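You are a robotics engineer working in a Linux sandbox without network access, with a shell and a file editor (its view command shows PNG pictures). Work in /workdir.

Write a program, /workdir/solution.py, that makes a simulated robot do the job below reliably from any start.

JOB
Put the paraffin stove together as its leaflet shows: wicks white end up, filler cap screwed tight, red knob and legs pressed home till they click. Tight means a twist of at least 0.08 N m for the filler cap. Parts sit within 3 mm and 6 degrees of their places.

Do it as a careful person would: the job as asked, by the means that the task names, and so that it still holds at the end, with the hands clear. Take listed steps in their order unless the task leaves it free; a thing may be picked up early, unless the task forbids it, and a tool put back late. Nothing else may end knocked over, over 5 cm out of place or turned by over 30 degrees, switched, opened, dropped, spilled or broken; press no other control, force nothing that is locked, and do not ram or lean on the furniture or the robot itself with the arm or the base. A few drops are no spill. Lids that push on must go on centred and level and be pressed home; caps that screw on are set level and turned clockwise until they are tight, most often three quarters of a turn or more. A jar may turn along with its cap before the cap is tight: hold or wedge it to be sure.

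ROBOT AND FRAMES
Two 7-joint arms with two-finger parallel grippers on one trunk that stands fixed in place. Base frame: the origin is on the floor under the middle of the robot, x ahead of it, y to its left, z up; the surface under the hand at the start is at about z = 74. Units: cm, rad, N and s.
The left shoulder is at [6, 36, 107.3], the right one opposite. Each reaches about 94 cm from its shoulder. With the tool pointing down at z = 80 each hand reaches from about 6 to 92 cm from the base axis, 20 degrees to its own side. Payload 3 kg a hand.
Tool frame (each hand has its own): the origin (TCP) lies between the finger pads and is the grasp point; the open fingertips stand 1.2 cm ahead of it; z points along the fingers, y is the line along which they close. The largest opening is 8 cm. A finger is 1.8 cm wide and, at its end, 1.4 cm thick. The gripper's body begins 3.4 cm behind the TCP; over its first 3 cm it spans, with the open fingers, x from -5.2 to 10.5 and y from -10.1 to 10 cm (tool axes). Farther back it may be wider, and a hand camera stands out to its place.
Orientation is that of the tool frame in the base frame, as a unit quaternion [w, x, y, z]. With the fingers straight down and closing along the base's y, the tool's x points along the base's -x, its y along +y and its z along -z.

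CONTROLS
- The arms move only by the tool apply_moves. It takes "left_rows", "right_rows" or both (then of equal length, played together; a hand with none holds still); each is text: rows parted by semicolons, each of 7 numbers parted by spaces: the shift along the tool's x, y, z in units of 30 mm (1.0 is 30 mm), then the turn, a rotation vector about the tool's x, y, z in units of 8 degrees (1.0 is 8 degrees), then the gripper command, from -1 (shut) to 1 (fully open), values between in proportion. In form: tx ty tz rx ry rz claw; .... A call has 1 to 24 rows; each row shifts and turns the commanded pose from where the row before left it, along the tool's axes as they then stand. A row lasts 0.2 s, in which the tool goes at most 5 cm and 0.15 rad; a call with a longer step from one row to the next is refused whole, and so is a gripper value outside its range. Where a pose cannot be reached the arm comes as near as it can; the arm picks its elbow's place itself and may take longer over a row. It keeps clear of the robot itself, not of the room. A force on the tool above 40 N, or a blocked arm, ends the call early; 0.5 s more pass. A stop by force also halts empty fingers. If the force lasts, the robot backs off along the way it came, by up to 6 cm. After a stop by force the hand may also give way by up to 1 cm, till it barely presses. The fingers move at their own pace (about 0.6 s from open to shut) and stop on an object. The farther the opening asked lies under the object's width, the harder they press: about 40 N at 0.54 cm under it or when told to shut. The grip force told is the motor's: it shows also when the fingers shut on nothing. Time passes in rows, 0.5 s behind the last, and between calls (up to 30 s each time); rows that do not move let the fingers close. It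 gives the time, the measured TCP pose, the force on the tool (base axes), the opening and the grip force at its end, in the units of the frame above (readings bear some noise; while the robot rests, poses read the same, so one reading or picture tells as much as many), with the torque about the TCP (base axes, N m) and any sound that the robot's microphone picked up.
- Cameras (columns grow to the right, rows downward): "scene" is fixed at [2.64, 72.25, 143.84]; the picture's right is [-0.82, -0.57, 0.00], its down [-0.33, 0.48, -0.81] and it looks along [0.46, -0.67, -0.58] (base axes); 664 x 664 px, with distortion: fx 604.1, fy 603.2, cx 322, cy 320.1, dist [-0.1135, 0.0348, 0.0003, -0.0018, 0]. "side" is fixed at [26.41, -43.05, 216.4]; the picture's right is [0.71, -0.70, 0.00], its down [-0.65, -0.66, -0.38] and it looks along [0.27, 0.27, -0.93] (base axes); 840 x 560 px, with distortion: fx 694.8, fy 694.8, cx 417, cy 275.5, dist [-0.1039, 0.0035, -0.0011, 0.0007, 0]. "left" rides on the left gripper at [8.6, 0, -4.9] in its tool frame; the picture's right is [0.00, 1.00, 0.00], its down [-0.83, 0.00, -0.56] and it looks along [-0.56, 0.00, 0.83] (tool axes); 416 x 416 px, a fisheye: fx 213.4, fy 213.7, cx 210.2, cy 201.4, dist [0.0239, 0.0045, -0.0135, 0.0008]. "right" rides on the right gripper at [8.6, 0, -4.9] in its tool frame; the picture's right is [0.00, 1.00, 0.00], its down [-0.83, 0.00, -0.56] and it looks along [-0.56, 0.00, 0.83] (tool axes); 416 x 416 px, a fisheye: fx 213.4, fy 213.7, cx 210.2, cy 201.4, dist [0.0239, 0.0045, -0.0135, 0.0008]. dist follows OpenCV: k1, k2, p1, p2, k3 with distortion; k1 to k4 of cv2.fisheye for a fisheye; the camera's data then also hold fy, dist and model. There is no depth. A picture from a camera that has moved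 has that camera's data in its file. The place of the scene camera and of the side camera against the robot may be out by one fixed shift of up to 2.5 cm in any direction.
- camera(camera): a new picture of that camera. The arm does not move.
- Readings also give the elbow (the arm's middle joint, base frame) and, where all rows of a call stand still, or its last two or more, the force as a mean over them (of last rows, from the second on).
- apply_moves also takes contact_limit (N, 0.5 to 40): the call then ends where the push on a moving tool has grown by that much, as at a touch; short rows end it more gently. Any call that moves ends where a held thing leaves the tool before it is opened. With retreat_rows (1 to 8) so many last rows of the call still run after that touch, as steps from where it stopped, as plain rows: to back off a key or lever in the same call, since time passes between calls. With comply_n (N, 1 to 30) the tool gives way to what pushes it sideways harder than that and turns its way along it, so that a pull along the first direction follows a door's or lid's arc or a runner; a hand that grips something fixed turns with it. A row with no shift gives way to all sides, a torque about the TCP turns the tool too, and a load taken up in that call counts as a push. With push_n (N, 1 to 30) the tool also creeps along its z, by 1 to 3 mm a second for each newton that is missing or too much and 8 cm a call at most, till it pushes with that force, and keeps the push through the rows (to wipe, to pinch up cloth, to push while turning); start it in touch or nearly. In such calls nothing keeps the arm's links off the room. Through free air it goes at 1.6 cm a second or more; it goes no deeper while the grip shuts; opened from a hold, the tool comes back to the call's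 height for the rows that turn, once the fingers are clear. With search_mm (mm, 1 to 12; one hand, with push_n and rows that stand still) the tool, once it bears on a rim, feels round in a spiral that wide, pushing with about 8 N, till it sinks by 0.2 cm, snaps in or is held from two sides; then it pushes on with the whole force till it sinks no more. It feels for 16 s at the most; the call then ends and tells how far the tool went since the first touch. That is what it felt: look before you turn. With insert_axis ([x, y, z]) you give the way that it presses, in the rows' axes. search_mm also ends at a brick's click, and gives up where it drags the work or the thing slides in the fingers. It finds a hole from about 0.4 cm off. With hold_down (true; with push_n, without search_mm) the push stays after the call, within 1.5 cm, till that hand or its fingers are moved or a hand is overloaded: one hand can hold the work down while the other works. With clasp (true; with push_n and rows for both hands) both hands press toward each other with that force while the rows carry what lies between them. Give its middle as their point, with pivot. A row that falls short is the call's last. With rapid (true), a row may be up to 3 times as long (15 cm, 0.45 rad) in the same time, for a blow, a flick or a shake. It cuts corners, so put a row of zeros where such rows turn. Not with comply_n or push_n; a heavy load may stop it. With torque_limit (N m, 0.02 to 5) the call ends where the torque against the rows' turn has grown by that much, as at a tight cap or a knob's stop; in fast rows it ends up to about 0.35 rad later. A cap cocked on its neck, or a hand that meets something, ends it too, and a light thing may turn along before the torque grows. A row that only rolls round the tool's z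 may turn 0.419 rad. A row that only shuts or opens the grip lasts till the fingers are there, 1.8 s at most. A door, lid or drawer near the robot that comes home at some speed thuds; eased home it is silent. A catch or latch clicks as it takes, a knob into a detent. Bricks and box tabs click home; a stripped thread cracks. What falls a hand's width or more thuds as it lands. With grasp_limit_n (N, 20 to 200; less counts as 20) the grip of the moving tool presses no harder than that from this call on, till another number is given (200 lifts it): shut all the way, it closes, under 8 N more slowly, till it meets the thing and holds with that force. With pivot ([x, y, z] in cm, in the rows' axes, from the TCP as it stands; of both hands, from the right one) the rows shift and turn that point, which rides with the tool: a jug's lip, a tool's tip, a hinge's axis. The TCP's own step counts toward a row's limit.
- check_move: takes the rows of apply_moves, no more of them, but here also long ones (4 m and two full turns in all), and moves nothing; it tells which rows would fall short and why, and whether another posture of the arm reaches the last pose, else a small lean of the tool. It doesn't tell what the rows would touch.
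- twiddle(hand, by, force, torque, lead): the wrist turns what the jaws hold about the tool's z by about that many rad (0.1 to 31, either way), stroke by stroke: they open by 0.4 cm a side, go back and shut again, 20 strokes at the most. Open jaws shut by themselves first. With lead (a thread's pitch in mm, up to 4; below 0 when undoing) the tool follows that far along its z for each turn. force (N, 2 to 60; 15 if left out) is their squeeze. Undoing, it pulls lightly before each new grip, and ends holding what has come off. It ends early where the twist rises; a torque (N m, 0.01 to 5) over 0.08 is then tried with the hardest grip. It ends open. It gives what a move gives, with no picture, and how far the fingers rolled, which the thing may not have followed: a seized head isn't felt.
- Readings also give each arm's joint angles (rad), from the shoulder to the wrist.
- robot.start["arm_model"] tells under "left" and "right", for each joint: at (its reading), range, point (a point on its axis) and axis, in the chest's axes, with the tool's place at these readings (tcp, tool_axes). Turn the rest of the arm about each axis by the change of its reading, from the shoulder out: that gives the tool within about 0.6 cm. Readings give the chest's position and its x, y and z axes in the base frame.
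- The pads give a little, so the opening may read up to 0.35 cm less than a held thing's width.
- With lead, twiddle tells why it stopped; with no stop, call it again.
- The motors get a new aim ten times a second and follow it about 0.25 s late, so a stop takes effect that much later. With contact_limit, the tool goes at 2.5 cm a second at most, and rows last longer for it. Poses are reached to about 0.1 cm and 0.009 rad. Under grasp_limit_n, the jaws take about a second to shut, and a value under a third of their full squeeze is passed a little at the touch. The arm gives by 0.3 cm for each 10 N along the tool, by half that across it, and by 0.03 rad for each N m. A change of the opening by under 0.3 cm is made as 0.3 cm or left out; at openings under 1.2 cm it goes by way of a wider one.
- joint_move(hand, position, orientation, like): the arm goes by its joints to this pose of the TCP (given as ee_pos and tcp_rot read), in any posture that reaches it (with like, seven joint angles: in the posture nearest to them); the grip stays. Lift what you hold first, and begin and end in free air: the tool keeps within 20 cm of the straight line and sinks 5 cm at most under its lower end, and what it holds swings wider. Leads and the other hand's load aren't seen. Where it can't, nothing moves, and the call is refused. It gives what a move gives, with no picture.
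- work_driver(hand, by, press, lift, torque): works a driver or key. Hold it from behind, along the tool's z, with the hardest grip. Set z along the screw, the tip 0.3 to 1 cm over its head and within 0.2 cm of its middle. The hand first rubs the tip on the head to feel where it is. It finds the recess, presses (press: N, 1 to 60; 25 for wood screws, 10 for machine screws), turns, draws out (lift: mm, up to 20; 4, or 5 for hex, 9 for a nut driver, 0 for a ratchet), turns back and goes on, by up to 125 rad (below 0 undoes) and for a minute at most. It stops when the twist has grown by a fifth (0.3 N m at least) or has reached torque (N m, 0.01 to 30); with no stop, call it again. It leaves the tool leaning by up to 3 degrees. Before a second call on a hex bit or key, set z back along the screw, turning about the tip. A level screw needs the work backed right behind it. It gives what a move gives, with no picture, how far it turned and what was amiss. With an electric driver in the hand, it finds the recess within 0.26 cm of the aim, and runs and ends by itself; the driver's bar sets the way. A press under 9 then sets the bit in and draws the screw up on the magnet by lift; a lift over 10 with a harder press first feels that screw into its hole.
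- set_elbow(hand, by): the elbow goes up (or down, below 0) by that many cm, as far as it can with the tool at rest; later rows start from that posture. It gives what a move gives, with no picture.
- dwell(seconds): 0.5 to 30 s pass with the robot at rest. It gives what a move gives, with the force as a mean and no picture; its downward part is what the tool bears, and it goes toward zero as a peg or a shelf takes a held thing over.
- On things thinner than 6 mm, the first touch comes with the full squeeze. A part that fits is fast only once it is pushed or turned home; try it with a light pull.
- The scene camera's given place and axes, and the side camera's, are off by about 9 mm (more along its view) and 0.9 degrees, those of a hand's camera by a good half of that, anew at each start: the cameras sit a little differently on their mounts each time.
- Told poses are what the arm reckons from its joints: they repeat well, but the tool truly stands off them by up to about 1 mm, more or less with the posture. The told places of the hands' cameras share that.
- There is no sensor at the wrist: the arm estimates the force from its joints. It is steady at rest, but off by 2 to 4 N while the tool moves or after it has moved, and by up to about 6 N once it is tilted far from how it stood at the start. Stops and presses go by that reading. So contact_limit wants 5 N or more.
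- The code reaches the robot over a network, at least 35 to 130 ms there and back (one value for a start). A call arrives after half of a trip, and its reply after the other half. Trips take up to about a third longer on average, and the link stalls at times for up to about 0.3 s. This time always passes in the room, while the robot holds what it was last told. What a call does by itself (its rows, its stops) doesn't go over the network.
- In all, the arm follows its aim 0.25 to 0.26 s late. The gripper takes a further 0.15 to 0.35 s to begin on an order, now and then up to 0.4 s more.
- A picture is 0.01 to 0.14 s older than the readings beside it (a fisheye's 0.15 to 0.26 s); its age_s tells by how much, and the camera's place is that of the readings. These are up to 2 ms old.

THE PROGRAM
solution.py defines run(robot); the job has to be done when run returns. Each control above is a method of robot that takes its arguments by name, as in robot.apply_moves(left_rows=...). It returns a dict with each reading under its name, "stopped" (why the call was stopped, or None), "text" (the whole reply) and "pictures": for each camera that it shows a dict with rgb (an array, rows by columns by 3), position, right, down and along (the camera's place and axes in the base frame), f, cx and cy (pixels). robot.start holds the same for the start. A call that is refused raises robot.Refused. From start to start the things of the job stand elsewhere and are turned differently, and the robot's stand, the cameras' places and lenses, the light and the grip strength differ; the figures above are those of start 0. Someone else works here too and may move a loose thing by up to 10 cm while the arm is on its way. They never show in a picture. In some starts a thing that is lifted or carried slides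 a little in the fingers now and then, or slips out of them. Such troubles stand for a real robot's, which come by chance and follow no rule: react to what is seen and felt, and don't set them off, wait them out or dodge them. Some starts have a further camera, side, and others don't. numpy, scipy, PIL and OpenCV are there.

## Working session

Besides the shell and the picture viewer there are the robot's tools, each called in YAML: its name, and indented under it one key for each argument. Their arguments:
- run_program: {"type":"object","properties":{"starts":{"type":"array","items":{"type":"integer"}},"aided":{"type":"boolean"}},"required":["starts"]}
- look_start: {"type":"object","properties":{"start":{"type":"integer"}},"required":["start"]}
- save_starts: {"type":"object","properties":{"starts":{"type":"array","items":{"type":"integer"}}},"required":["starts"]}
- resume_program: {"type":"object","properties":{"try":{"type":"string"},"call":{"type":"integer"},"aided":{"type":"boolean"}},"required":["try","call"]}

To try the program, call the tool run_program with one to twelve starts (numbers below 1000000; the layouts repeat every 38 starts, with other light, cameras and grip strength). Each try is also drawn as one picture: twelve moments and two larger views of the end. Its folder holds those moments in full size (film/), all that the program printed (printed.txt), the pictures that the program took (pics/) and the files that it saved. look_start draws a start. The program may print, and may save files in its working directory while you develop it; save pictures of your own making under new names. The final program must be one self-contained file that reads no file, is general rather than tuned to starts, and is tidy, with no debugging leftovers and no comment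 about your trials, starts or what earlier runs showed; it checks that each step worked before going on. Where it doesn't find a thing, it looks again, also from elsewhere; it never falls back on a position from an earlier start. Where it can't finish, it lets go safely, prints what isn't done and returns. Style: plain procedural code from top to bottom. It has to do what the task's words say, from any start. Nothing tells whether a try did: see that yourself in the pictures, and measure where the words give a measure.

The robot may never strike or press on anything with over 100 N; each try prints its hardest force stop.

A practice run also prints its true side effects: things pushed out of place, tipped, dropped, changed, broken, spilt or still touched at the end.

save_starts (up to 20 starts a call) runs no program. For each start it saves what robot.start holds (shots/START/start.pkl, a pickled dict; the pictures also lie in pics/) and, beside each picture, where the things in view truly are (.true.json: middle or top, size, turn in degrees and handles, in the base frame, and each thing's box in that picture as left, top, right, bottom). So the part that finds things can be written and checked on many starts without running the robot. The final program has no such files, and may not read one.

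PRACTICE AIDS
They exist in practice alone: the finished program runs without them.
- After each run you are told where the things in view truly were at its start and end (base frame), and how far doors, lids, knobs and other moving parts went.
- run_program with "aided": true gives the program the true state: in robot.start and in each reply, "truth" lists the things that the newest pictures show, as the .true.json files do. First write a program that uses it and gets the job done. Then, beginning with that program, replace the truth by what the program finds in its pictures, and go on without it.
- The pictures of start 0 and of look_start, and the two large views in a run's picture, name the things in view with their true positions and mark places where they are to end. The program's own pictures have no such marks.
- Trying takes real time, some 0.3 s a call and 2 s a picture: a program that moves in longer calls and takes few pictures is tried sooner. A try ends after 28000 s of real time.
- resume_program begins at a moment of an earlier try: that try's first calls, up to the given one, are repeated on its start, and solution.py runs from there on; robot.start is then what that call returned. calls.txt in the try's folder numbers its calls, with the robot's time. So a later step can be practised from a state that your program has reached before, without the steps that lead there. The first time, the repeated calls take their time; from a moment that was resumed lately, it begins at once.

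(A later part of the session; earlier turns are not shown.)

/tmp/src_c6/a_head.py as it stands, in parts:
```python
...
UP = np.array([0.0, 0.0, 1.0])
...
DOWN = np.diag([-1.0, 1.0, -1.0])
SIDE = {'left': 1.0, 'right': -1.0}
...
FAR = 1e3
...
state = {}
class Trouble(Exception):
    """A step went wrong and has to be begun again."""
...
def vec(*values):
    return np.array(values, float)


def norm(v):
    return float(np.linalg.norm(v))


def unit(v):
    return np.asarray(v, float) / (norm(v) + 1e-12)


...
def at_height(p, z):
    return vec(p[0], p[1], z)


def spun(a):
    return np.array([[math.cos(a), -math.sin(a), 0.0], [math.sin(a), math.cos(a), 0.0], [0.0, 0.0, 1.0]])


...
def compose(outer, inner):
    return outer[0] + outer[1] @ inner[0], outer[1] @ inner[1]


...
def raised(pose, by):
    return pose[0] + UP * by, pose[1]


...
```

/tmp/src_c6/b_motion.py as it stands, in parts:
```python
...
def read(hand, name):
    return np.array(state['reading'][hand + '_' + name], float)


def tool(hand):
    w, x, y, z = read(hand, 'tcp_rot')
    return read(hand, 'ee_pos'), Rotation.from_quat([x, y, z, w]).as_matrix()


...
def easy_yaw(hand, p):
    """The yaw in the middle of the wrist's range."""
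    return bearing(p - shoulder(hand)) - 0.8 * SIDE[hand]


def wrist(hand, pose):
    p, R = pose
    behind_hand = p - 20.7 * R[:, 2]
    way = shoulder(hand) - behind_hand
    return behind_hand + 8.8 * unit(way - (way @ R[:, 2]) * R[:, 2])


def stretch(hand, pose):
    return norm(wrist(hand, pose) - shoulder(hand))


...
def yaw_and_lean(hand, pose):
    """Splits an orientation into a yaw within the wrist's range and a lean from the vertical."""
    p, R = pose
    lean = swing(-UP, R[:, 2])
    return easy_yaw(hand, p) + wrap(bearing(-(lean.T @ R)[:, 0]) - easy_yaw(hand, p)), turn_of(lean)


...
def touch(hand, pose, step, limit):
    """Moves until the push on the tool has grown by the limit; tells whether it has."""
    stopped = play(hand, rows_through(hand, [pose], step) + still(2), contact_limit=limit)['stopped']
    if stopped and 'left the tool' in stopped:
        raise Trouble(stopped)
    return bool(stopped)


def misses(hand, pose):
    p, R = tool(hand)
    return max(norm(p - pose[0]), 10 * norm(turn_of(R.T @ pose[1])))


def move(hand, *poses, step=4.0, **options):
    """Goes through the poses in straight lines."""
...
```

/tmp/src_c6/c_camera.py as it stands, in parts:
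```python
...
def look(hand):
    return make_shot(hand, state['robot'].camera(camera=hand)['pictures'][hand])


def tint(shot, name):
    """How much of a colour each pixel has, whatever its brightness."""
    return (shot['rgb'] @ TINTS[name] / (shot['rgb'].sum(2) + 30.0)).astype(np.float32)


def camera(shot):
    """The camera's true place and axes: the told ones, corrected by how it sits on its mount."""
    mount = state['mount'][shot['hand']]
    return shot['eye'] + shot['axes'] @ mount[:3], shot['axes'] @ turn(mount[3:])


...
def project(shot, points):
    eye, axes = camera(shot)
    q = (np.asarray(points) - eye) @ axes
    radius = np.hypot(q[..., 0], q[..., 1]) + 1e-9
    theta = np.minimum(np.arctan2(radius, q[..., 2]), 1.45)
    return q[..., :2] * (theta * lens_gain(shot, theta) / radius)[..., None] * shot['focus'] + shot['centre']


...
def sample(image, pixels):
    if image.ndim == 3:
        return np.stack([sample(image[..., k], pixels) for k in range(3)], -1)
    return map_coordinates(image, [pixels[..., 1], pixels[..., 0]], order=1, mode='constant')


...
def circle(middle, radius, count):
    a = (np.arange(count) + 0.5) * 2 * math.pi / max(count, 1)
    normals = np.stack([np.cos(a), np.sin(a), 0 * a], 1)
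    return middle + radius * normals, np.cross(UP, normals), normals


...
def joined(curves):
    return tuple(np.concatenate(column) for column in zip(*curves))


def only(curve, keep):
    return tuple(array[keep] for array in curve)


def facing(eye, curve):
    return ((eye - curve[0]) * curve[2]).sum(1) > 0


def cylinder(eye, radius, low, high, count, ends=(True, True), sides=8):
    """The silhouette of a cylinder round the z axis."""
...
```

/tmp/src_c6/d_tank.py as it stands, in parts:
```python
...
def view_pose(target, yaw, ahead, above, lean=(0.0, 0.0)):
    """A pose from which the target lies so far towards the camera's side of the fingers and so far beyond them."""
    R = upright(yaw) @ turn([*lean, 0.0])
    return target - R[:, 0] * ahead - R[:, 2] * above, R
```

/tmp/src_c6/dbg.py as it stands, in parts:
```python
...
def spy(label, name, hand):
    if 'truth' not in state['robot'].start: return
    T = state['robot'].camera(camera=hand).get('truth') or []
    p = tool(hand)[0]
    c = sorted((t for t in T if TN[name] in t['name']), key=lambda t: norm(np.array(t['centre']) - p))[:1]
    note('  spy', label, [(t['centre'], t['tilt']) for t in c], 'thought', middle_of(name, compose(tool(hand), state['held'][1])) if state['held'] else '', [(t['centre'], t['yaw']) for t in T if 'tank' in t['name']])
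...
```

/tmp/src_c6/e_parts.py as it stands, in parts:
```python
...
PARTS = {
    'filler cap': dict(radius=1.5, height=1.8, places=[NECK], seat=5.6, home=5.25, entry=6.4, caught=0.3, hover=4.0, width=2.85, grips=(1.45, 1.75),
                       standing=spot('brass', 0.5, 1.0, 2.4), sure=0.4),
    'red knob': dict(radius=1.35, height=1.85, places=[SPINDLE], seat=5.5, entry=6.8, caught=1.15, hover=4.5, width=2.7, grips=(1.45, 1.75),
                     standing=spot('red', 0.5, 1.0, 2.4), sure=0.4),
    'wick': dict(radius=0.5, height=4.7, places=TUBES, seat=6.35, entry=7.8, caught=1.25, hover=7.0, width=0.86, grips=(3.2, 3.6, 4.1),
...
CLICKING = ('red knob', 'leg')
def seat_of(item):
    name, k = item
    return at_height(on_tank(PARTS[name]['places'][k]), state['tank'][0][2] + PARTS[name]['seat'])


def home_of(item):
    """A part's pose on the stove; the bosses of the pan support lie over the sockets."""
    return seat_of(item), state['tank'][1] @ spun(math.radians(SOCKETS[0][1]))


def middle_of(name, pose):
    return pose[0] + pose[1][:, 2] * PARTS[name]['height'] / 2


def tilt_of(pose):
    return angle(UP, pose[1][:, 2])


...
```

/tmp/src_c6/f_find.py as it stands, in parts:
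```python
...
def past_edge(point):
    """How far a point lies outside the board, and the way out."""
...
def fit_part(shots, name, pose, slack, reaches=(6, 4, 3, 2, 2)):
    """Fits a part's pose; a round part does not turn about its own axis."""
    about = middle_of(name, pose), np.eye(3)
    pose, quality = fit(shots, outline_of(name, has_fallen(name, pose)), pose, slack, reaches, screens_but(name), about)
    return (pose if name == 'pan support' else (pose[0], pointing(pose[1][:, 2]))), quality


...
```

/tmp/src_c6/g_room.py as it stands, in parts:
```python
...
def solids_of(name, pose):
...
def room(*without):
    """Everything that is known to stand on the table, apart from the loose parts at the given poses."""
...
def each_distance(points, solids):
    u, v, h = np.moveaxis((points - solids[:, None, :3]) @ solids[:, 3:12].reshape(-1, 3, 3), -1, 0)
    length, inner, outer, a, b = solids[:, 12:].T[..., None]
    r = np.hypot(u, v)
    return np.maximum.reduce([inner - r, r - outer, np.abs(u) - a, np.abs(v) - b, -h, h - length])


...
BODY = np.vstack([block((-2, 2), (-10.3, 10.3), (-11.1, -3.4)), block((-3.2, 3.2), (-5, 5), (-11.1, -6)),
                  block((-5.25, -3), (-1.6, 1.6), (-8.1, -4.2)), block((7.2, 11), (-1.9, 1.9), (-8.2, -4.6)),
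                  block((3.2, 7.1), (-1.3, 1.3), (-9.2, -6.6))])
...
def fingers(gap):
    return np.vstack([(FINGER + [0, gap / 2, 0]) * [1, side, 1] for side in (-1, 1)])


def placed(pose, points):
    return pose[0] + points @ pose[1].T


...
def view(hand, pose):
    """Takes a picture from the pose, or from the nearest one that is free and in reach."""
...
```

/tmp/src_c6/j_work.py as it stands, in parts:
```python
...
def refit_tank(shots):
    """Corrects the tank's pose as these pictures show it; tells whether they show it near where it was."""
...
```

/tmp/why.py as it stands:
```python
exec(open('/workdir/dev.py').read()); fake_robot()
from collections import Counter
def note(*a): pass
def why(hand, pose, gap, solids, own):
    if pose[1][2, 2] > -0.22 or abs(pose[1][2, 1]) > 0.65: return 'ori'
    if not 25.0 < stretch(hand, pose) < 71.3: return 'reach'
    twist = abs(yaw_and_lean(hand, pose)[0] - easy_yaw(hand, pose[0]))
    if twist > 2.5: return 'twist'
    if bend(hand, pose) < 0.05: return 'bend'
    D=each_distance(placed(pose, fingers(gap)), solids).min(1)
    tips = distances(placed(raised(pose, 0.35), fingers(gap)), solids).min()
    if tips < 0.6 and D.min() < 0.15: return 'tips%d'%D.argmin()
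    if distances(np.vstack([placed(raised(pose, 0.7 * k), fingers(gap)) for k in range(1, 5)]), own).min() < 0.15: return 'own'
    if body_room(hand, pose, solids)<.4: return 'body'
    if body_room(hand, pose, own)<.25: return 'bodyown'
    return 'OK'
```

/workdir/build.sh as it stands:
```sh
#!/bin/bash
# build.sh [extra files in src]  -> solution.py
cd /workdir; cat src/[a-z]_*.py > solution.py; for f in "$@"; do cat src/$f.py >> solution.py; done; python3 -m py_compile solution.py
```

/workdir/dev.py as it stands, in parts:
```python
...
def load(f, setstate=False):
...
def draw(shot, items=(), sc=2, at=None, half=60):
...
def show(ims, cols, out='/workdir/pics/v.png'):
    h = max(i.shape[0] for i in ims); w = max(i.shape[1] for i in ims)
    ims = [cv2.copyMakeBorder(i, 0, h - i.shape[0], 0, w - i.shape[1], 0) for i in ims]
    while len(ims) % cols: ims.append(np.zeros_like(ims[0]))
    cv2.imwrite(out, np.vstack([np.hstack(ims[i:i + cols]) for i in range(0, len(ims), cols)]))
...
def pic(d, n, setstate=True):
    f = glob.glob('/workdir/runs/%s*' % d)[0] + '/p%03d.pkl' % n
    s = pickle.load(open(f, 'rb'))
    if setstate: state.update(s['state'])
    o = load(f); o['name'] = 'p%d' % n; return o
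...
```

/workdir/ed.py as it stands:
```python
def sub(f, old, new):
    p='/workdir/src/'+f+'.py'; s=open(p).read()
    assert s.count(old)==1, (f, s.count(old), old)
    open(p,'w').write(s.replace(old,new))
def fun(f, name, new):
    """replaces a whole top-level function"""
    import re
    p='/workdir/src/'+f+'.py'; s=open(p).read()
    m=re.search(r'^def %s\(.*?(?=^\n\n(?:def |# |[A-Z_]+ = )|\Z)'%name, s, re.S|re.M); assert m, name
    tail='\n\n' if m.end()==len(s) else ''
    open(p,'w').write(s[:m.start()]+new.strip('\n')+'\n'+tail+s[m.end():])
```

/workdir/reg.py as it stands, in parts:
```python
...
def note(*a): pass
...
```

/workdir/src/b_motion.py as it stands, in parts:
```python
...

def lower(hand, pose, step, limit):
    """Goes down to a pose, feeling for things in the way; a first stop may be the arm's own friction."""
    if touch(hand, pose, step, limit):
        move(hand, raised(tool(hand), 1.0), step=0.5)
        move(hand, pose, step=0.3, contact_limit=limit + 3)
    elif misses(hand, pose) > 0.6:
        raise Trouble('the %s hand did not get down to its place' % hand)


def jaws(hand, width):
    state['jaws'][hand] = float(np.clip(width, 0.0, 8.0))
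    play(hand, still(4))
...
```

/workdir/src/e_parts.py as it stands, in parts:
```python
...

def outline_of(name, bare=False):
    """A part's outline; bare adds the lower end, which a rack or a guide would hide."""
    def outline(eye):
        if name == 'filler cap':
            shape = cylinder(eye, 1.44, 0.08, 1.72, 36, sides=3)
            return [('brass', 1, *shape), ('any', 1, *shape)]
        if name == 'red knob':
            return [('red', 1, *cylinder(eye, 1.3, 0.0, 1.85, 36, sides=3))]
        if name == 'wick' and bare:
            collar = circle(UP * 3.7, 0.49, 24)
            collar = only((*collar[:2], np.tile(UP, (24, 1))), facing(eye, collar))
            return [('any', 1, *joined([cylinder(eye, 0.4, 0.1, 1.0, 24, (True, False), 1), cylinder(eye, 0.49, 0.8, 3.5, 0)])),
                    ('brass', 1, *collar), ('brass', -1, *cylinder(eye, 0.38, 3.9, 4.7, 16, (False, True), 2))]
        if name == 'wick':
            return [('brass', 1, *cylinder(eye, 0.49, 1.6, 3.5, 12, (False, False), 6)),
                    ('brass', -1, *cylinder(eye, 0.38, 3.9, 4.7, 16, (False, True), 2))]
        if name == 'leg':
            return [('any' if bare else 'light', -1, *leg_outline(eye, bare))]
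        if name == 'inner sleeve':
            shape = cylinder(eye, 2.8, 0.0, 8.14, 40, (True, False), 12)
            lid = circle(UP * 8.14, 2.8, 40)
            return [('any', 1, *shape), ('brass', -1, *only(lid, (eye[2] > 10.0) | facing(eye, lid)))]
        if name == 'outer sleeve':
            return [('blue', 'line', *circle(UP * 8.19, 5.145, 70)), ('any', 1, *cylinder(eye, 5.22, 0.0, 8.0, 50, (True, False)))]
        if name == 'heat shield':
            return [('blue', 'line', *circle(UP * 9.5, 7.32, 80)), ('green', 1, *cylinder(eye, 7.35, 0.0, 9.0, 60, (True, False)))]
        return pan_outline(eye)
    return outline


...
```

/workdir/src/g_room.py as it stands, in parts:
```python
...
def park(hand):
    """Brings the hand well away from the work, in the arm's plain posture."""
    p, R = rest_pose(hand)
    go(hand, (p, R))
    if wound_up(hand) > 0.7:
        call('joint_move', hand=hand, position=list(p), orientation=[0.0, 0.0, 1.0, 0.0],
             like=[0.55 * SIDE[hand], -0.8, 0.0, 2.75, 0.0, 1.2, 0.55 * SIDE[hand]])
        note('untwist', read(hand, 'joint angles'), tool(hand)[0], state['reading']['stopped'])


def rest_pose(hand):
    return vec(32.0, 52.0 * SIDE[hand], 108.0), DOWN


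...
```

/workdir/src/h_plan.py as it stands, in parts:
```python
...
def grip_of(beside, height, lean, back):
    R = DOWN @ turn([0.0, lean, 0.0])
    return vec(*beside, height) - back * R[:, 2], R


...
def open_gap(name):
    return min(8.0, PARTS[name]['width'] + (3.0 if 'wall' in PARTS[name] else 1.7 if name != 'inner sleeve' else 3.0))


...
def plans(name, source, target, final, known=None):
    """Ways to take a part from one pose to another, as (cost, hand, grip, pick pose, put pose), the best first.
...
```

View /workdir/pics/v.png

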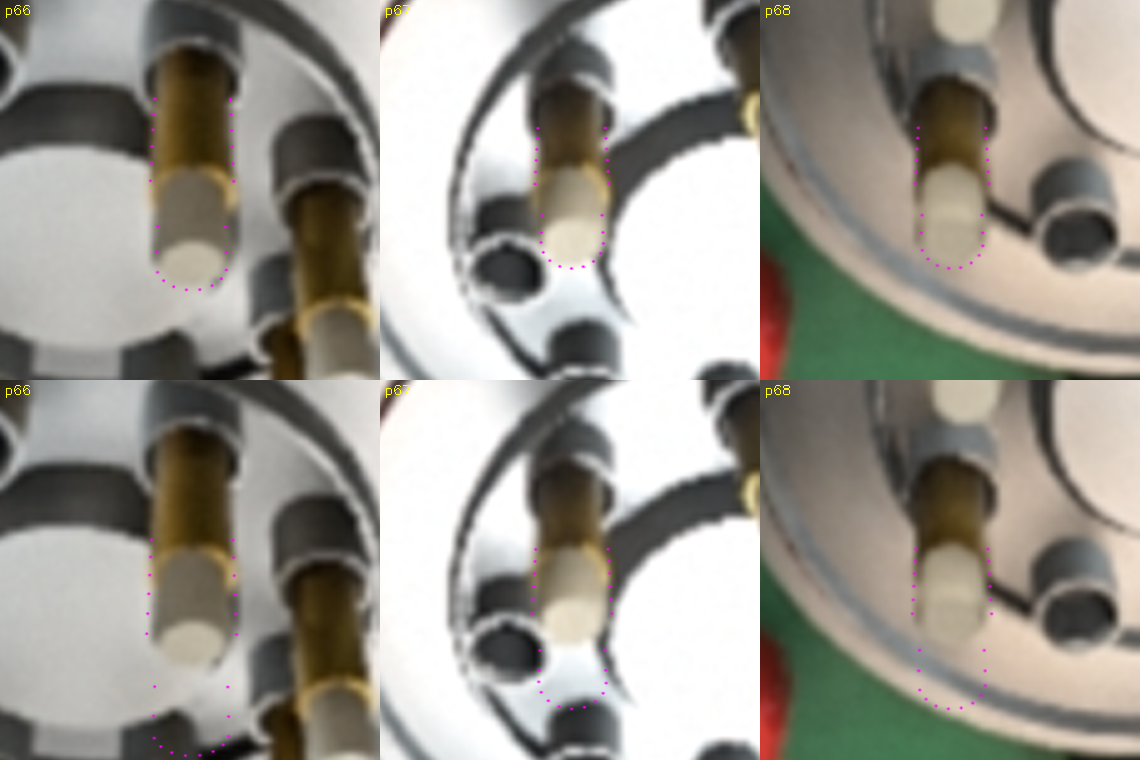

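```bash
cd /workdir; grep -A22 -m1 "TROUBLE" runs/032_start12/log.txt | grep -v "rod \|spy\|tank\|stock [^w]" | cut -c1-150 | head -8; cat > /tmp/e.py <<'EOF'
exec(open('/workdir/ed.py').read())
sub('e_parts', """        if name == 'wick' and bare:
            collar = circle(UP * 3.7, 0.49, 24)
            collar = only((*collar[:2], np.tile(UP, (24, 1))), facing(eye, collar))
            return [('any', 1, *joined([cylinder(eye, 0.4, 0.1, 1.0, 24, (True, False), 1), cylinder(eye, 0.49, 0.8, 3.5, 0)])),
                    ('brass', 1, *collar), ('brass', -1, *cylinder(eye, 0.38, 3.9, 4.7, 16, (False, True), 2))]
        if name == 'wick':
            return [('brass', 1, *cylinder(eye, 0.49, 1.6, 3.5, 12, (False, False), 6)),
                    ('brass', -1, *cylinder(eye, 0.38, 3.9, 4.7, 16, (False, True), 2))]
""", """        if name == 'wick':
            return wick_outline(eye, bare)
""")
sub('e_parts', "def outline_of(name, bare=False):", '''def wick_outline(eye, bare):
    collar = circle(UP * 3.7, CR, 24)
    collar = only((*collar[:2], np.tile(UP, (24, 1))), facing(eye, collar))
    if bare:
        sides = 'any', 1, *joined([cylinder(eye, 0.4, 0.1, 1.0, 24, (True, False), 1), cylinder(eye, 0.49, 0.8, 3.5, 0)])
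    else:
        sides = 'brass', 1, *cylinder(eye, 0.49, 1.6, 3.5, 12, (False, False), 6)
    return [sides, ('brass', 1, *collar), ('brass', -1, *cylinder(eye, 0.38, 3.9, 4.7, 16, (False, True), 2))]


def outline_of(name, bare=False):''')
EOF
python3 /tmp/e.py; cat > /tmp/w.py <<'EOF'
exec(open('/workdir/dev.py').read())
import re
cases=[]
for d in sorted(glob.glob('runs/032*')+glob.glob('runs/026*')):
    cur=None
    for l in open(d+'/log.txt'):
        m=re.search(r"PLAN \('([a-z ]+)', (\d)",l)
        if m: cur=(m.group(1),int(m.group(2)))
        m=re.search(r'p(\d+) home',l)
        if m and cur[0]=='wick': cases.append((d[5:],int(m.group(1)),cur)); cur=('x',0)
for CR in (0.49,0.42):
  out=[]
  for d,n,item in cases:
    s=pic(d,n); shots=[pic(d,k,False) for k in (n-1,n)]; home=home_of(item)
    r=[]
    for z in (0,.7,1.4):
        p,q=fit_part(shots,'wick',raised(home,z),[0.2,0.2,0.3,0.03,0.03,0.03]); r+=[p[0][2]-home[0][2],q]
    out.append(r)
  o=np.array(out); far=np.where(o[:,2::2]>.4,o[:,3::2],0).max(1)
  print(CR,len(o),'z',np.percentile(o[:,0],[0,10,50,90,100]),'q',np.percentile(o[:,1],[0,10,50]),'margin',np.percentile(o[:,1]-far,[0,10,50]))
EOF
python3 /tmp/w.py
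```

```text
 659 p68 TROUBLE (('wick', 4),) the wick does not sit in its place 
 706 p78 stock wick [49.69, 8.68, 82.77] t0.02 q0.35 s0.41; [76.47, -20.71, 74.0] t0.00 q0.17 s0.45;
 730 p81 stock wick [61.1, 10.64, 75.2] t0.00 q0.14 s0.04; [38.78, -3.11, 74.0] t0.00 q0.02 s0.06;
 754 p84 stock wick [33.65, -14.5, 74.0] t0.00 q0.06 s0.53; [32.32, -17.2, 74.0] t0.00 q0.09 s0.29;
 761 p84 PLAN ('wick', 4) left cost 0.78 src [ 43.13 -20.69  75.2 ] tilt 0.00 grip [0.  0.  3.2] lean 0.00 yaws -1.75 -0.67 stretch 59.5 42.8
 772 p85 pick wick [ 43.19 -20.59  75.2 ] shift [ 0.06  0.1  -0.  ] 0.63
 779 p85 grip 0.91
 787 p87 held [ 0.02 -0.    0.02] [ 0.  0. -0.] 0.63
0.49 85 z [-0.054 -0.01   0.023  0.1    0.345] q [0.379 0.418 0.565] margin [-0.09   0.015  0.22 ]
0.42 85 z [-0.125 -0.069 -0.021  0.026  0.151] q [0.371 0.444 0.588] margin [-0.179  0.015  0.171]
```

```bash
cd /workdir; sed -i 's/circle(UP \* 3.7, CR, 24)/circle(UP * 3.7, 0.45, 24)/' src/e_parts.py; cat > /tmp/w2.py <<'EOF'
exec(open('/tmp/w.py').read().split('for CR')[0])
def collar_height(shots, foot):
    heights = np.arange(2.0, 6.0, 0.1)
    profile = 0.0
    for shot in shots:
        front = foot + 0.4 * unit(at_height(camera(shot)[0] - foot, 0.0))
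        profile = profile + sample(tint(shot, 'brass'), project(shot, front + np.outer(heights, UP))) / len(shots)
    fall = profile[:-4] - profile[4:]
    return heights[2 + np.argmax(fall)], fall.max(), profile[:10].mean()
out=[]
for d,n,item in cases:
    s=pic(d,n); shots=[pic(d,k,False) for k in (n-1,n)]; home=home_of(item)
    out.append([*collar_height(shots,home[0]),*collar_height(shots,home[0]-UP*1.1),*collar_height(shots,home_of(('wick',min(item[1]+1,7)))[0])[1:]])
o=np.array(out); print(np.percentile(o,[0,5,50,85,100],axis=0).T)
EOF
python3 /tmp/w2.py
```

```text
[[ 3.4    3.5    3.5    3.6    3.7  ]
 [ 0.303  0.342  0.55   0.655  0.733]
 [ 0.186  0.264  0.404  0.502  0.568]
 [ 4.5    4.6    4.6    4.7    4.8  ]
 [ 0.303  0.342  0.55   0.655  0.733]
 [-0.053 -0.02   0.128  0.235  0.327]
 [ 0.024  0.031  0.074  0.175  0.72 ]
 [-0.33  -0.313 -0.261 -0.204  0.474]]
```

```bash
cd /workdir; cat > /tmp/e.py <<'EOF'
exec(open('/workdir/ed.py').read())
fun('j_work', 'check_home', '''
def collar_rise(shots, foot):
    """How far the upper end of a wick's brass lies above where it would with the wick at this foot; FAR for no wick."""
    heights, profile = np.arange(2.0, 6.0, 0.1), 0.0
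    for shot in shots:
        front = foot + 0.4 * unit(at_height(camera(shot)[0] - foot, 0.0))
        profile = profile + sample(tint(shot, 'brass'), project(shot, front + np.outer(heights, UP))) / len(shots)
    fall = profile[:-4] - profile[4:]
    return heights[2 + np.argmax(fall)] - 3.55 if fall.max() > 0.22 else FAR


def check_home(hand, item, height):
    """Looks at a part that has been let go; one that is not in its place counts as loose again."""
    name, part = item[0], PARTS[item[0]]
    yaw, easy = yaw_and_lean(hand, tool(hand))[0], easy_yaw(hand, tool(hand)[0])
    shots = [look(hand)]
    for by in (1.3, 2.4, 0.6):
        shots.append(view(hand, view_pose(seat_of(item) + UP * part['height'], yaw - math.copysign(by, yaw - easy), 1.0, 6.0)))
        refit_tank(shots)
        home = raised(home_of(item), height - part['seat'])
        rises = [min(collar_rise(shots, home[0]), 1.5)] if name == 'wick' else [0.0, 0.7, 1.4]
        fits = [fit_part(shots, name, raised(home, z), [0.2, 0.2, 0.3, 0.03, 0.03, 0.03]) for z in rises]
        pose, quality = max(fits, key=lambda result: result[1] - 0.1 * norm(result[0][0] - home[0]))
        off = middle_of(name, pose) - middle_of(name, home)
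        note('home', off, round(tilt_of(pose), 3), round(quality, 2), round(rises[0], 2))
        spy('end', name, hand)
        if name in CLICKING or name == 'wick' and abs(rises[0]) < 0.3:
            return
        if name != 'wick' and quality > 0.85 * part['sure'] and np.abs(off).max() < 0.4 and tilt_of(pose) < 0.08:
            return
    state['done'].remove(item)
    state['loose'][name] += [pose] * (quality > 0.85 * part['sure'])
    raise Trouble('the %s does not sit in its place' % name)
''')
EOF
python3 /tmp/e.py; grep -v "rod \|spy\|tank\|stock [^r]" runs/032_start13/log.txt | awk '$1>=280 && $1<=500' | cut -c1-420; awk '$1>=335 && $1<=387' runs/032_start13/joints.txt | cut -d' ' -f1,2,4-13,18-21 | tail -14
```

```text
 318 p31 screw 12.3 the twist at the wrist rose to the torque asked for [ 0.    0.02 -0.32]
 326 p33 home [-0.    0.09 -0.1 ] 0.008 0.76
 326 p33 checkpoint 1
 348 p35 untwist [ 0.15 -0.98 -0.6   2.72 -0.5   1.33 -0.09] [ 32.03  52.01 107.99] None
 352 p36 stock red knob [32.73, 41.68, 75.2] t0.00 q0.79 s0.96;
 357 p36 untwist [ 0.15 -0.98 -0.6   2.72 -0.51  1.33 -0.08] [ 31.98  52.01 107.99] None
 357 p36 PLAN ('red knob', 0) right cost 5.89 src [32.73 41.68 75.2 ] tilt 0.00 grip [-0.12  0.    1.67] lean 0.50 yaws 0.12 -0.52 stretch 70.9 55.3
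 375 p37 pick red knob [32.61 41.76 75.2 ] shift [-0.13  0.08  0.  ] 0.7
 382 p37 grip 2.67
 386 p37 TROUBLE (('red knob', 0),) the right hand did not get to its place right hand out of reach, approached as far as the arm can: row 5 (row 5: the arm would meet the other arm; short by 0.9 cm and 0.0 rad)
 404 p38 untwist [-0.55 -0.8  -0.01  2.75 -0.    1.19 -0.55] [ 32.03 -51.96 107.96] None
 438 p47 stock red knob [32.68, 41.69, 75.2] t0.00 q0.74 s0.87;
 461 p50 stock red knob [32.69, 41.72, 75.2] t0.00 q0.79 s0.90;
 467 p50 untwist [ 0.15 -0.98 -0.6   2.72 -0.5   1.33 -0.09] [ 31.99  52.01 108.01] None
 467 p50 PLAN ('red knob', 0) right cost 7.27 src [32.69 41.72 75.2 ] tilt 0.00 grip [-0.12  0.    1.97] lean 0.50 yaws 0.39 -0.53 stretch 69.0 55.3
 485 p51 pick red knob [32.6  41.74 75.2 ] shift [-0.09  0.02  0.  ] 0.57
 493 p51 TROUBLE (('red knob', 0),) stopped in row 8 (right hand): the force on the tool changed by as much as was asked; the commanded pose now lies on the row's line, as far along as the tool got 
356 left 0.480 -1.206 -0.805 2.683 -0.737 1.541 0.155 31.970 52.080 108.030 -15.600 54.000 123.890 
357 left 0.155 -0.976 -0.599 2.724 -0.506 1.333 -0.082 31.980 52.010 107.990 -15.400 44.020 130.710 
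360 right -0.679 -0.794 0.119 2.742 0.089 1.192 -0.635 32.360 -52.070 108.000 -6.490 -24.700 135.300 
368 right 1.091 1.077 0.468 0.915 -0.967 1.169 1.562 33.080 41.670 91.900 17.200 -6.500 115.790 
370 right 1.093 1.079 0.466 0.915 -0.967 1.169 1.564 32.970 41.700 91.790 17.090 -6.500 115.700 
375 right 1.134 1.260 0.396 0.845 -0.991 1.052 1.625 32.610 41.680 80.630 16.810 -5.320 109.710 
376 right 1.147 1.278 0.393 0.812 -0.990 1.070 1.613 32.610 41.800 80.510 16.510 -5.100 109.100 
378 right 1.157 1.342 0.384 0.752 -0.983 1.052 1.604 32.660 41.790 77.950 16.180 -5.010 106.990 
380 right 1.164 1.358 0.372 0.752 -0.991 1.035 1.621 32.500 41.710 76.900 16.090 -5.020 106.500 
382 right 1.161 1.353 0.372 0.763 -0.993 1.026 1.620 32.540 41.690 76.890 16.210 -4.980 106.590 
384 right 1.119 1.302 0.457 0.801 -1.051 1.082 1.621 32.590 41.760 79.870 16.880 -5.200 108.510 
386 right 0.948 1.194 0.866 0.887 -1.326 1.326 1.609 32.520 41.740 92.090 19.200 -6.900 114.000 short
387 right 0.948 1.194 0.866 0.887 -1.328 1.325 1.609 32.530 41.760 92.110 19.200 -6.900 114.000 short
387 right 0.948 1.194 0.866 0.887 -1.328 1.325 1.609 32.530 41.760 92.110 19.200 -6.900 114.000 short
```

```bash
cd /workdir; cat > /tmp/d.py <<'EOF'
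exec(open('/tmp/why.py').read())
s=pic('032_start13',36); name='red knob'; item=(name,0); src=state['loose'][name][0]; print(src[0], past_edge(src[0])[0], state['racks'][-3:])
f=plans(name,src,home_of(item),True); print([(round(p[0],1),p[1]) for p in f[:6]], [(round(p[0],1),p[1]) for p in f if p[1]=='left'][:2])
solids=room(src); own=np.array(solids_of(name,src))
for lean in (0,.15,.3,.5,.7,-.15,-.3,-.5,-.7):
    g=grip_of((0,0),1.45,lean,0.5 if lean else 0); P=[compose((src[0],spun(a)),g) for a in np.arange(36)*math.pi/18]
    print(lean,dict(Counter(why('left',p,open_gap(name),solids,own) for p in P)), round(max(stretch('left',p) for p in P),1))
import re
S=[]
for f in glob.glob('runs/0[23]*/joints.txt'):
    for l in open(f):
        v=l.split()
        if len(v)>=20 and v[-1]!='short':
            x=[float(t) for t in v[3:17]]; R=Rotation.from_quat([*x[11:14],x[10]]).as_matrix(); S.append((stretch(v[1],(vec(*x[7:10]),R)),x[3]))
S=np.array(sorted(S)); print(S[[0,10,100,1000]])
EOF
python3 /tmp/d.py 2>&1 | cut -c1-300; python3 - <<'EOF'
import pickle
s=pickle.load(open('/workdir/shots/0/start.pkl','rb')); print([j['range'] for j in s['arm_model']['left']['joints']] if 'joints' in s['arm_model']['left'] else s['arm_model']['left'].keys())
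EOF
```

```text
[32.663 41.712 75.196] -0.5294173215539448 [('leg', array([36.577, 38.414, 75.2  ])), ('leg', array([36.605, 49.415, 75.2  ])), ('leg', array([36.595, 43.904, 75.2  ]))]
[(np.float64(5.8), 'right'), (np.float64(6.1), 'right'), (np.float64(6.2), 'right'), (np.float64(6.8), 'right'), (np.float64(6.9), 'right'), (7.0, 'right')] []
0 {'reach': 36} 21.0
0.15 {'reach': 36} 23.3
0.3 {'body': 5, 'tips42': 1, 'tips27': 2, 'reach': 27, 'tips29': 1} 26.3
0.5 {'body': 3, 'tips42': 3, 'tips27': 3, 'tips29': 3, 'reach': 21, 'tips44': 3} 30.7
0.7 {'body': 2, 'tips42': 3, 'tips27': 3, 'tips29': 6, 'tips44': 4, 'reach': 18} 35.3
-0.15 {'reach': 36} 23.3
-0.3 {'reach': 27, 'twist': 4, 'body': 2, 'tips42': 1, 'tips27': 2} 26.3
-0.5 {'reach': 21, 'twist': 7, 'body': 1, 'tips42': 3, 'tips27': 3, 'tips29': 1} 30.7
-0.7 {'reach': 18, 'twist': 8, 'tips42': 3, 'tips27': 3, 'tips29': 3, 'tips44': 1} 35.3
[[18.555  3.028]
 [19.884  3.026]
 [27.664  2.84 ]
 [31.012  2.735]]
dict_keys(['at', 'range', 'point', 'axis', 'slides', 'tcp', 'tool_axes'])
```

```bash
cd /workdir; python3 - <<'EOF'
import pickle,cv2,numpy as np,glob
s=pickle.load(open('/workdir/shots/0/start.pkl','rb')); print(s['arm_model']['left']['range'])
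ims=[]
for k in range(38):
    p=pickle.load(open('/workdir/shots/%d/start.pkl'%k,'rb'))['pictures']
    if 'side' in p: ims.append(cv2.resize(np.array(p['side']['rgb']).astype(np.uint8)[:,:,::-1],(420,280),interpolation=cv2.INTER_AREA))
print(len(ims)); ims=ims[::max(1,len(ims)//6)][:6]
cv2.imwrite('pics/v.png',np.vstack([np.hstack(ims[:3]),np.hstack(ims[3:6])]))
EOF
```

```text
[[-2.86234, 2.86234], [-1.72788, 1.72788], [-2.86234, 2.86234], [0.10472, 3.03687], [-2.86234, 2.86234], [-0.57596, 3.12414], [-3.64774, 2.07694]]
38
```

View /workdir/pics/v.png

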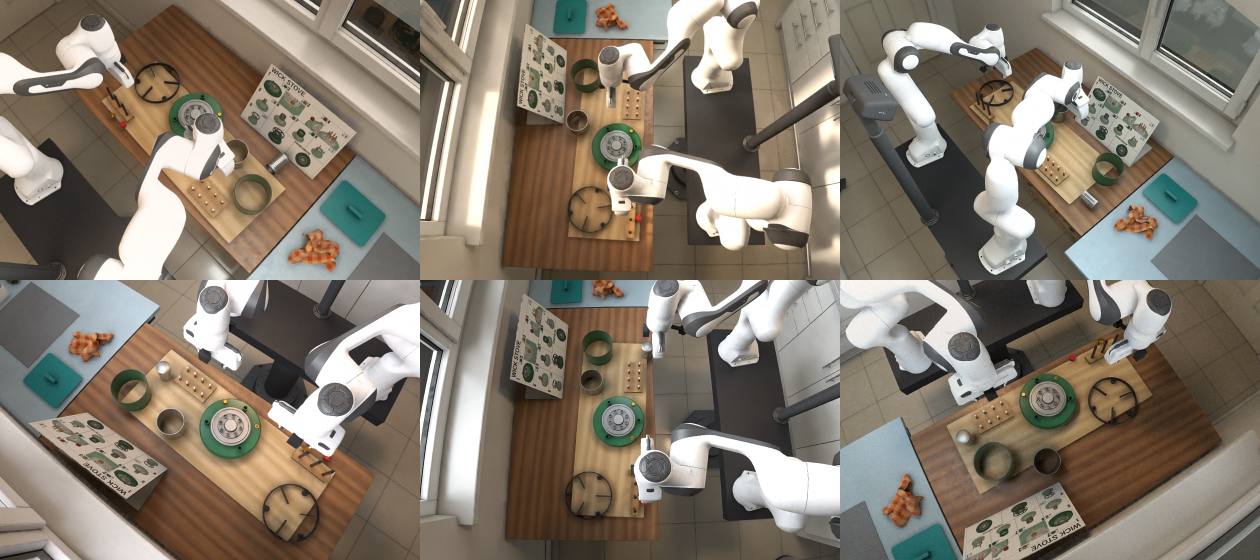

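```bash
cd /workdir; awk '($1>=485 && $1<=494) || ($1>=578 && $1<=587) || ($1>=678 && $1<=687)' runs/032_start13/joints.txt | cut -d' ' -f1,4-13,18-21; cat > /tmp/d.py <<'EOF'
exec(open('/tmp/why.py').read())
for n,t1 in ((51,493),(65,586),(79,686)):
    s=pic('032_start13',n); src=state['loose']['red knob'][0]; solids=room(src)
    v=[l.split() for l in open('runs/032_start13/joints.txt') if l.startswith('%d '%t1)][0]; x=[float(t) for t in v[3:17]]
    pose=vec(*x[7:10]),Rotation.from_quat([*x[11:14],x[10]]).as_matrix()
    D=each_distance(placed(pose,BODY),solids); F=each_distance(placed(pose,fingers(4.4)),solids)
    print(pose[1][:,2],pose[1][:,0],wrist('right',pose),'body',D.min().round(2),BODY[D.min(0).argmin()],'fing',F.min().round(2),F.min(1).argmin(), 'lowest', placed(pose,BODY)[np.argmin(placed(pose,BODY)[:,2])])
EOF
python3 /tmp/d.py
```

```text
485 1.367 1.127 -0.126 1.082 -0.461 0.684 1.271 32.580 41.690 80.500 13.500 -4.810 113.500 
486 1.367 1.126 -0.126 1.082 -0.461 0.684 1.271 32.580 41.700 80.530 13.500 -4.810 113.500 
488 1.365 1.176 -0.127 1.052 -0.464 0.663 1.272 32.540 41.700 78.220 13.610 -4.600 111.890 
489 1.368 1.180 -0.131 1.044 -0.464 0.670 1.276 32.520 41.730 78.190 13.610 -4.500 111.790 
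490 1.367 1.157 -0.129 1.061 -0.464 0.674 1.271 32.550 41.760 79.180 13.480 -4.700 112.500 
493 1.374 1.187 -0.138 1.037 -0.466 0.677 1.281 32.490 41.790 78.180 13.520 -4.520 111.590 
578 1.171 1.213 0.278 0.911 -0.887 0.960 1.560 32.610 41.700 80.620 16.500 -5.300 111.000 
579 1.171 1.211 0.278 0.918 -0.888 0.953 1.557 32.490 41.730 80.510 16.500 -5.300 111.000 
581 1.187 1.290 0.267 0.836 -0.880 0.962 1.550 32.620 41.710 77.860 16.210 -5.000 108.410 
582 1.192 1.290 0.260 0.834 -0.881 0.958 1.555 32.580 41.770 77.840 16.100 -5.000 108.410 
584 1.187 1.265 0.262 0.857 -0.880 0.960 1.553 32.590 41.800 78.810 16.210 -5.000 109.220 
586 1.203 1.300 0.250 0.815 -0.876 0.969 1.553 32.540 41.870 77.800 15.800 -4.900 108.080 
678 1.316 1.136 -0.037 1.051 -0.564 0.731 1.328 32.570 41.770 80.520 14.400 -4.990 113.100 
680 1.319 1.187 -0.047 1.023 -0.569 0.705 1.347 32.490 41.790 78.170 14.380 -4.700 111.520 
682 1.325 1.201 -0.051 0.993 -0.565 0.735 1.340 32.490 41.870 78.110 14.300 -4.590 111.010 
683 1.325 1.175 -0.049 1.018 -0.565 0.735 1.339 32.510 41.860 79.130 14.280 -4.690 111.910 
686 1.328 1.197 -0.056 1.002 -0.565 0.724 1.353 32.460 41.860 78.110 14.200 -4.600 111.220 
[ 0.452  0.176 -0.874] [-0.807 -0.335 -0.485] [22.708 29.568 94.331] body 1.47 [-5.25   0.533 -4.2  ] fing 0.76 27 lowest [20.808 39.05  76.844]
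[ 0.483  0.08  -0.872] [-0.857 -0.162 -0.489] [21.97  31.513 94.739] body 1.27 [-5.25  1.6  -4.2 ] fing 0.82 27 lowest [20.55  41.585 76.414]
[ 0.459  0.162 -0.874] [-0.82  -0.3   -0.487] [22.537 29.915 94.382] body 1.44 [-5.25   0.533 -4.2  ] fing 0.68 27 lowest [20.676 39.603 76.765]
```

```bash
cd /workdir; awk '($1>=387 && $1<=400)' runs/032_start13/joints.txt | cut -d' ' -f1,2,11-13,21 | tr '\n' ';'; python3 - <<'EOF'
exec(open('/workdir/dev.py').read())
ims=[]
for n in (37,38,51,65):
    s=pic('032_start13',n); L=state['loose']['red knob']; print(n,s['hand'],s['gap'],s['tool'][0]); ims.append(draw(s,[(outline_of('red knob'),p) for p in L],sc=2,at=s['tool'][0],half=95))
show(ims,4)
EOF
```

```text
387 right 32.530 41.760 92.110 short;387 right 32.530 41.760 92.110 short;388 right 32.530 41.760 92.110 short;389 right 32.530 41.760 92.110 short;391 right 32.530 41.760 92.110 ;392 right 32.530 41.760 92.110 short;395 right 32.010 -2.330 98.690 ;399 right 31.800 -52.010 108.020 ;37 right 4.56 [32.61 41.68 80.63]
38 right 3.67 [32.01 -2.33 98.69]
51 right 4.37 [32.58 41.69 80.5 ]
65 right 4.37 [32.61 41.7  80.62]
```

View /workdir/pics/v.png

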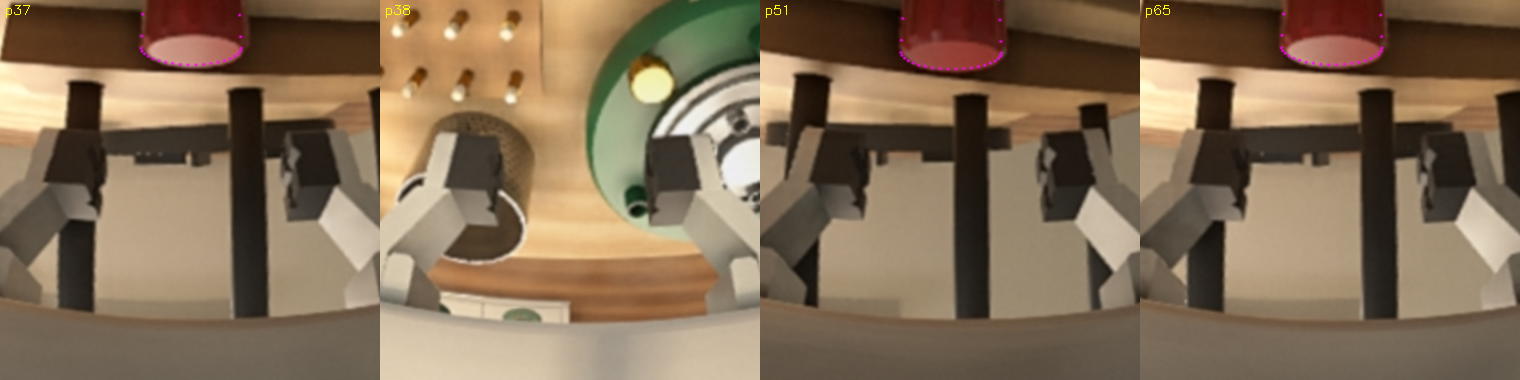

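```bash
cd /workdir; cat > /tmp/e.py <<'EOF'
exec(open('/workdir/ed.py').read())
fun('b_motion', 'lower', '''
def lower(hand, pose, step, limit):
    """Goes down to a pose, feeling for things in the way; a first stop may be the arm's own friction."""
    if touch(hand, pose, step, limit):
        note('NOTE stop', tool(hand)[0] - pose[0], read(hand, 'ft_force'), state['reading']['stopped'][:20], round(stretch(hand, pose), 1))
        move(hand, raised(tool(hand), 0.5), step=0.5)
        move(hand, pose, step=0.3, contact_limit=25)
        note('NOTE then', tool(hand)[0] - pose[0], read(hand, 'ft_force'))
    elif misses(hand, pose) > 0.6:
        raise Trouble('the %s hand did not get down to its place' % hand)
''')
sub('g_room', "return vec(32.0, 52.0 * SIDE[hand], 108.0), DOWN", "return vec(32.0, 56.0 * SIDE[hand], 122.0), DOWN")
sub('g_room', "like=[0.55 * SIDE[hand], -0.8, 0.0, 2.75, 0.0, 1.2, 0.55 * SIDE[hand]])", "like=[0.65 * SIDE[hand], -0.8, 0.0, 2.4, 0.0, 1.6, 0.65 * SIDE[hand]])")
EOF
python3 /tmp/e.py; ./build.sh dbg; grep -A3 "p28 pick\|TROUBLE ((.inner" runs/032_start0/log.txt | grep -v "tank\|--\|stock" | cut -c1-150; grep "PLAN\|pick inner" runs/032_start0/log.txt | grep -A20 -m1 "PLAN ('rest', array(\[[0-9. ,-]*7[78]" | cut -c1-200 | head -14
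```

```text
 203 p28 pick filler cap [47.19 10.79 75.2 ] shift [ 0.23 -0.83  0.  ] 0.02
 203 p28 TROUBLE (('filler cap', 0),) the filler cap is not where it was 
 963 p106 TROUBLE (('inner sleeve', 0),) the inner sleeve is not where it was 
1063 p122 TROUBLE (('inner sleeve', 0),) the inner sleeve is not where it was 
1163 p138 TROUBLE (('inner sleeve', 0),) the inner sleeve is not where it was 
1263 p154 TROUBLE (('inner sleeve', 0),) the inner sleeve is not where it was 
 948 p105 PLAN ('rest', array([52.04,  0.9 , 78.02])) right cost 4.91 src [ 74.34 -31.26  76.54] tilt 1.54 grip [0.76 0.   4.06] lean 1.87 yaws 3.06 1.05 stretch 59.5 52.8
 963 p106 pick inner sleeve [ 74.19 -31.26  76.54] shift [-0.16  0.   -0.  ] 0.19
1049 p121 PLAN ('rest', array([52.04,  0.9 , 78.02])) right cost 4.85 src [ 74.33 -31.24  76.66] tilt 1.55 grip [0.76 0.   4.06] lean 1.87 yaws 3.06 1.05 stretch 59.7 52.8
1063 p122 pick inner sleeve [ 74.16 -31.16  76.66] shift [-0.17  0.08  0.  ] 0.2
1149 p137 PLAN ('rest', array([52.04,  0.9 , 78.02])) right cost 4.88 src [ 74.35 -31.24  76.6 ] tilt 1.54 grip [0.76 0.   4.06] lean 1.87 yaws 3.06 1.05 stretch 59.6 52.8
1163 p138 pick inner sleeve [ 74.11 -31.15  76.6 ] shift [-0.25  0.09  0.  ] 0.2
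1249 p153 PLAN ('rest', array([52.04,  0.9 , 78.02])) right cost 4.78 src [ 74.35 -31.34  76.81] tilt 1.57 grip [0.76 0.   4.06] lean 1.87 yaws 3.07 1.05 stretch 60.0 52.8
1263 p154 pick inner sleeve [ 74.08 -31.2   76.81] shift [-0.27  0.13  0.  ] 0.19
1349 p169 PLAN ('rest', array([52.04,  0.9 , 78.02])) right cost 4.78 src [ 74.36 -31.3   76.82] tilt 1.57 grip [0.76 0.   4.06] lean 1.87 yaws 3.07 1.05 stretch 60.0 52.8
1363 p170 pick inner sleeve [ 74.99 -31.3   76.82] shift [ 0.63 -0.    0.  ] 0.46
1449 p175 PLAN ('inner sleeve', 0) left cost 1.78 src [51.39  0.53 78.  ] tilt 1.57 grip [-0.2   0.    7.35] lean 0.95 yaws -2.10 -1.62 stretch 55.6 56.5
1459 p176 pick inner sleeve [51.34  0.6  78.  ] shift [-0.05  0.08  0.  ] 0.62
1520 p183 PLAN ('outer sleeve', 0) right cost 0.66 src [ 68.51 -16.44  75.19] tilt 0.00 grip [0.   5.12 7.2 ] lean 0.00 yaws 1.27 1.53 stretch 52.7 63.7
1574 p191 PLAN ('heat shield', 0) right cost 0.54 src [ 60.45 -32.94  75.19] tilt 0.00 grip [0.   7.28 8.5 ] lean 0.00 yaws 1.06 1.52 stretch 39.9 62.0
```

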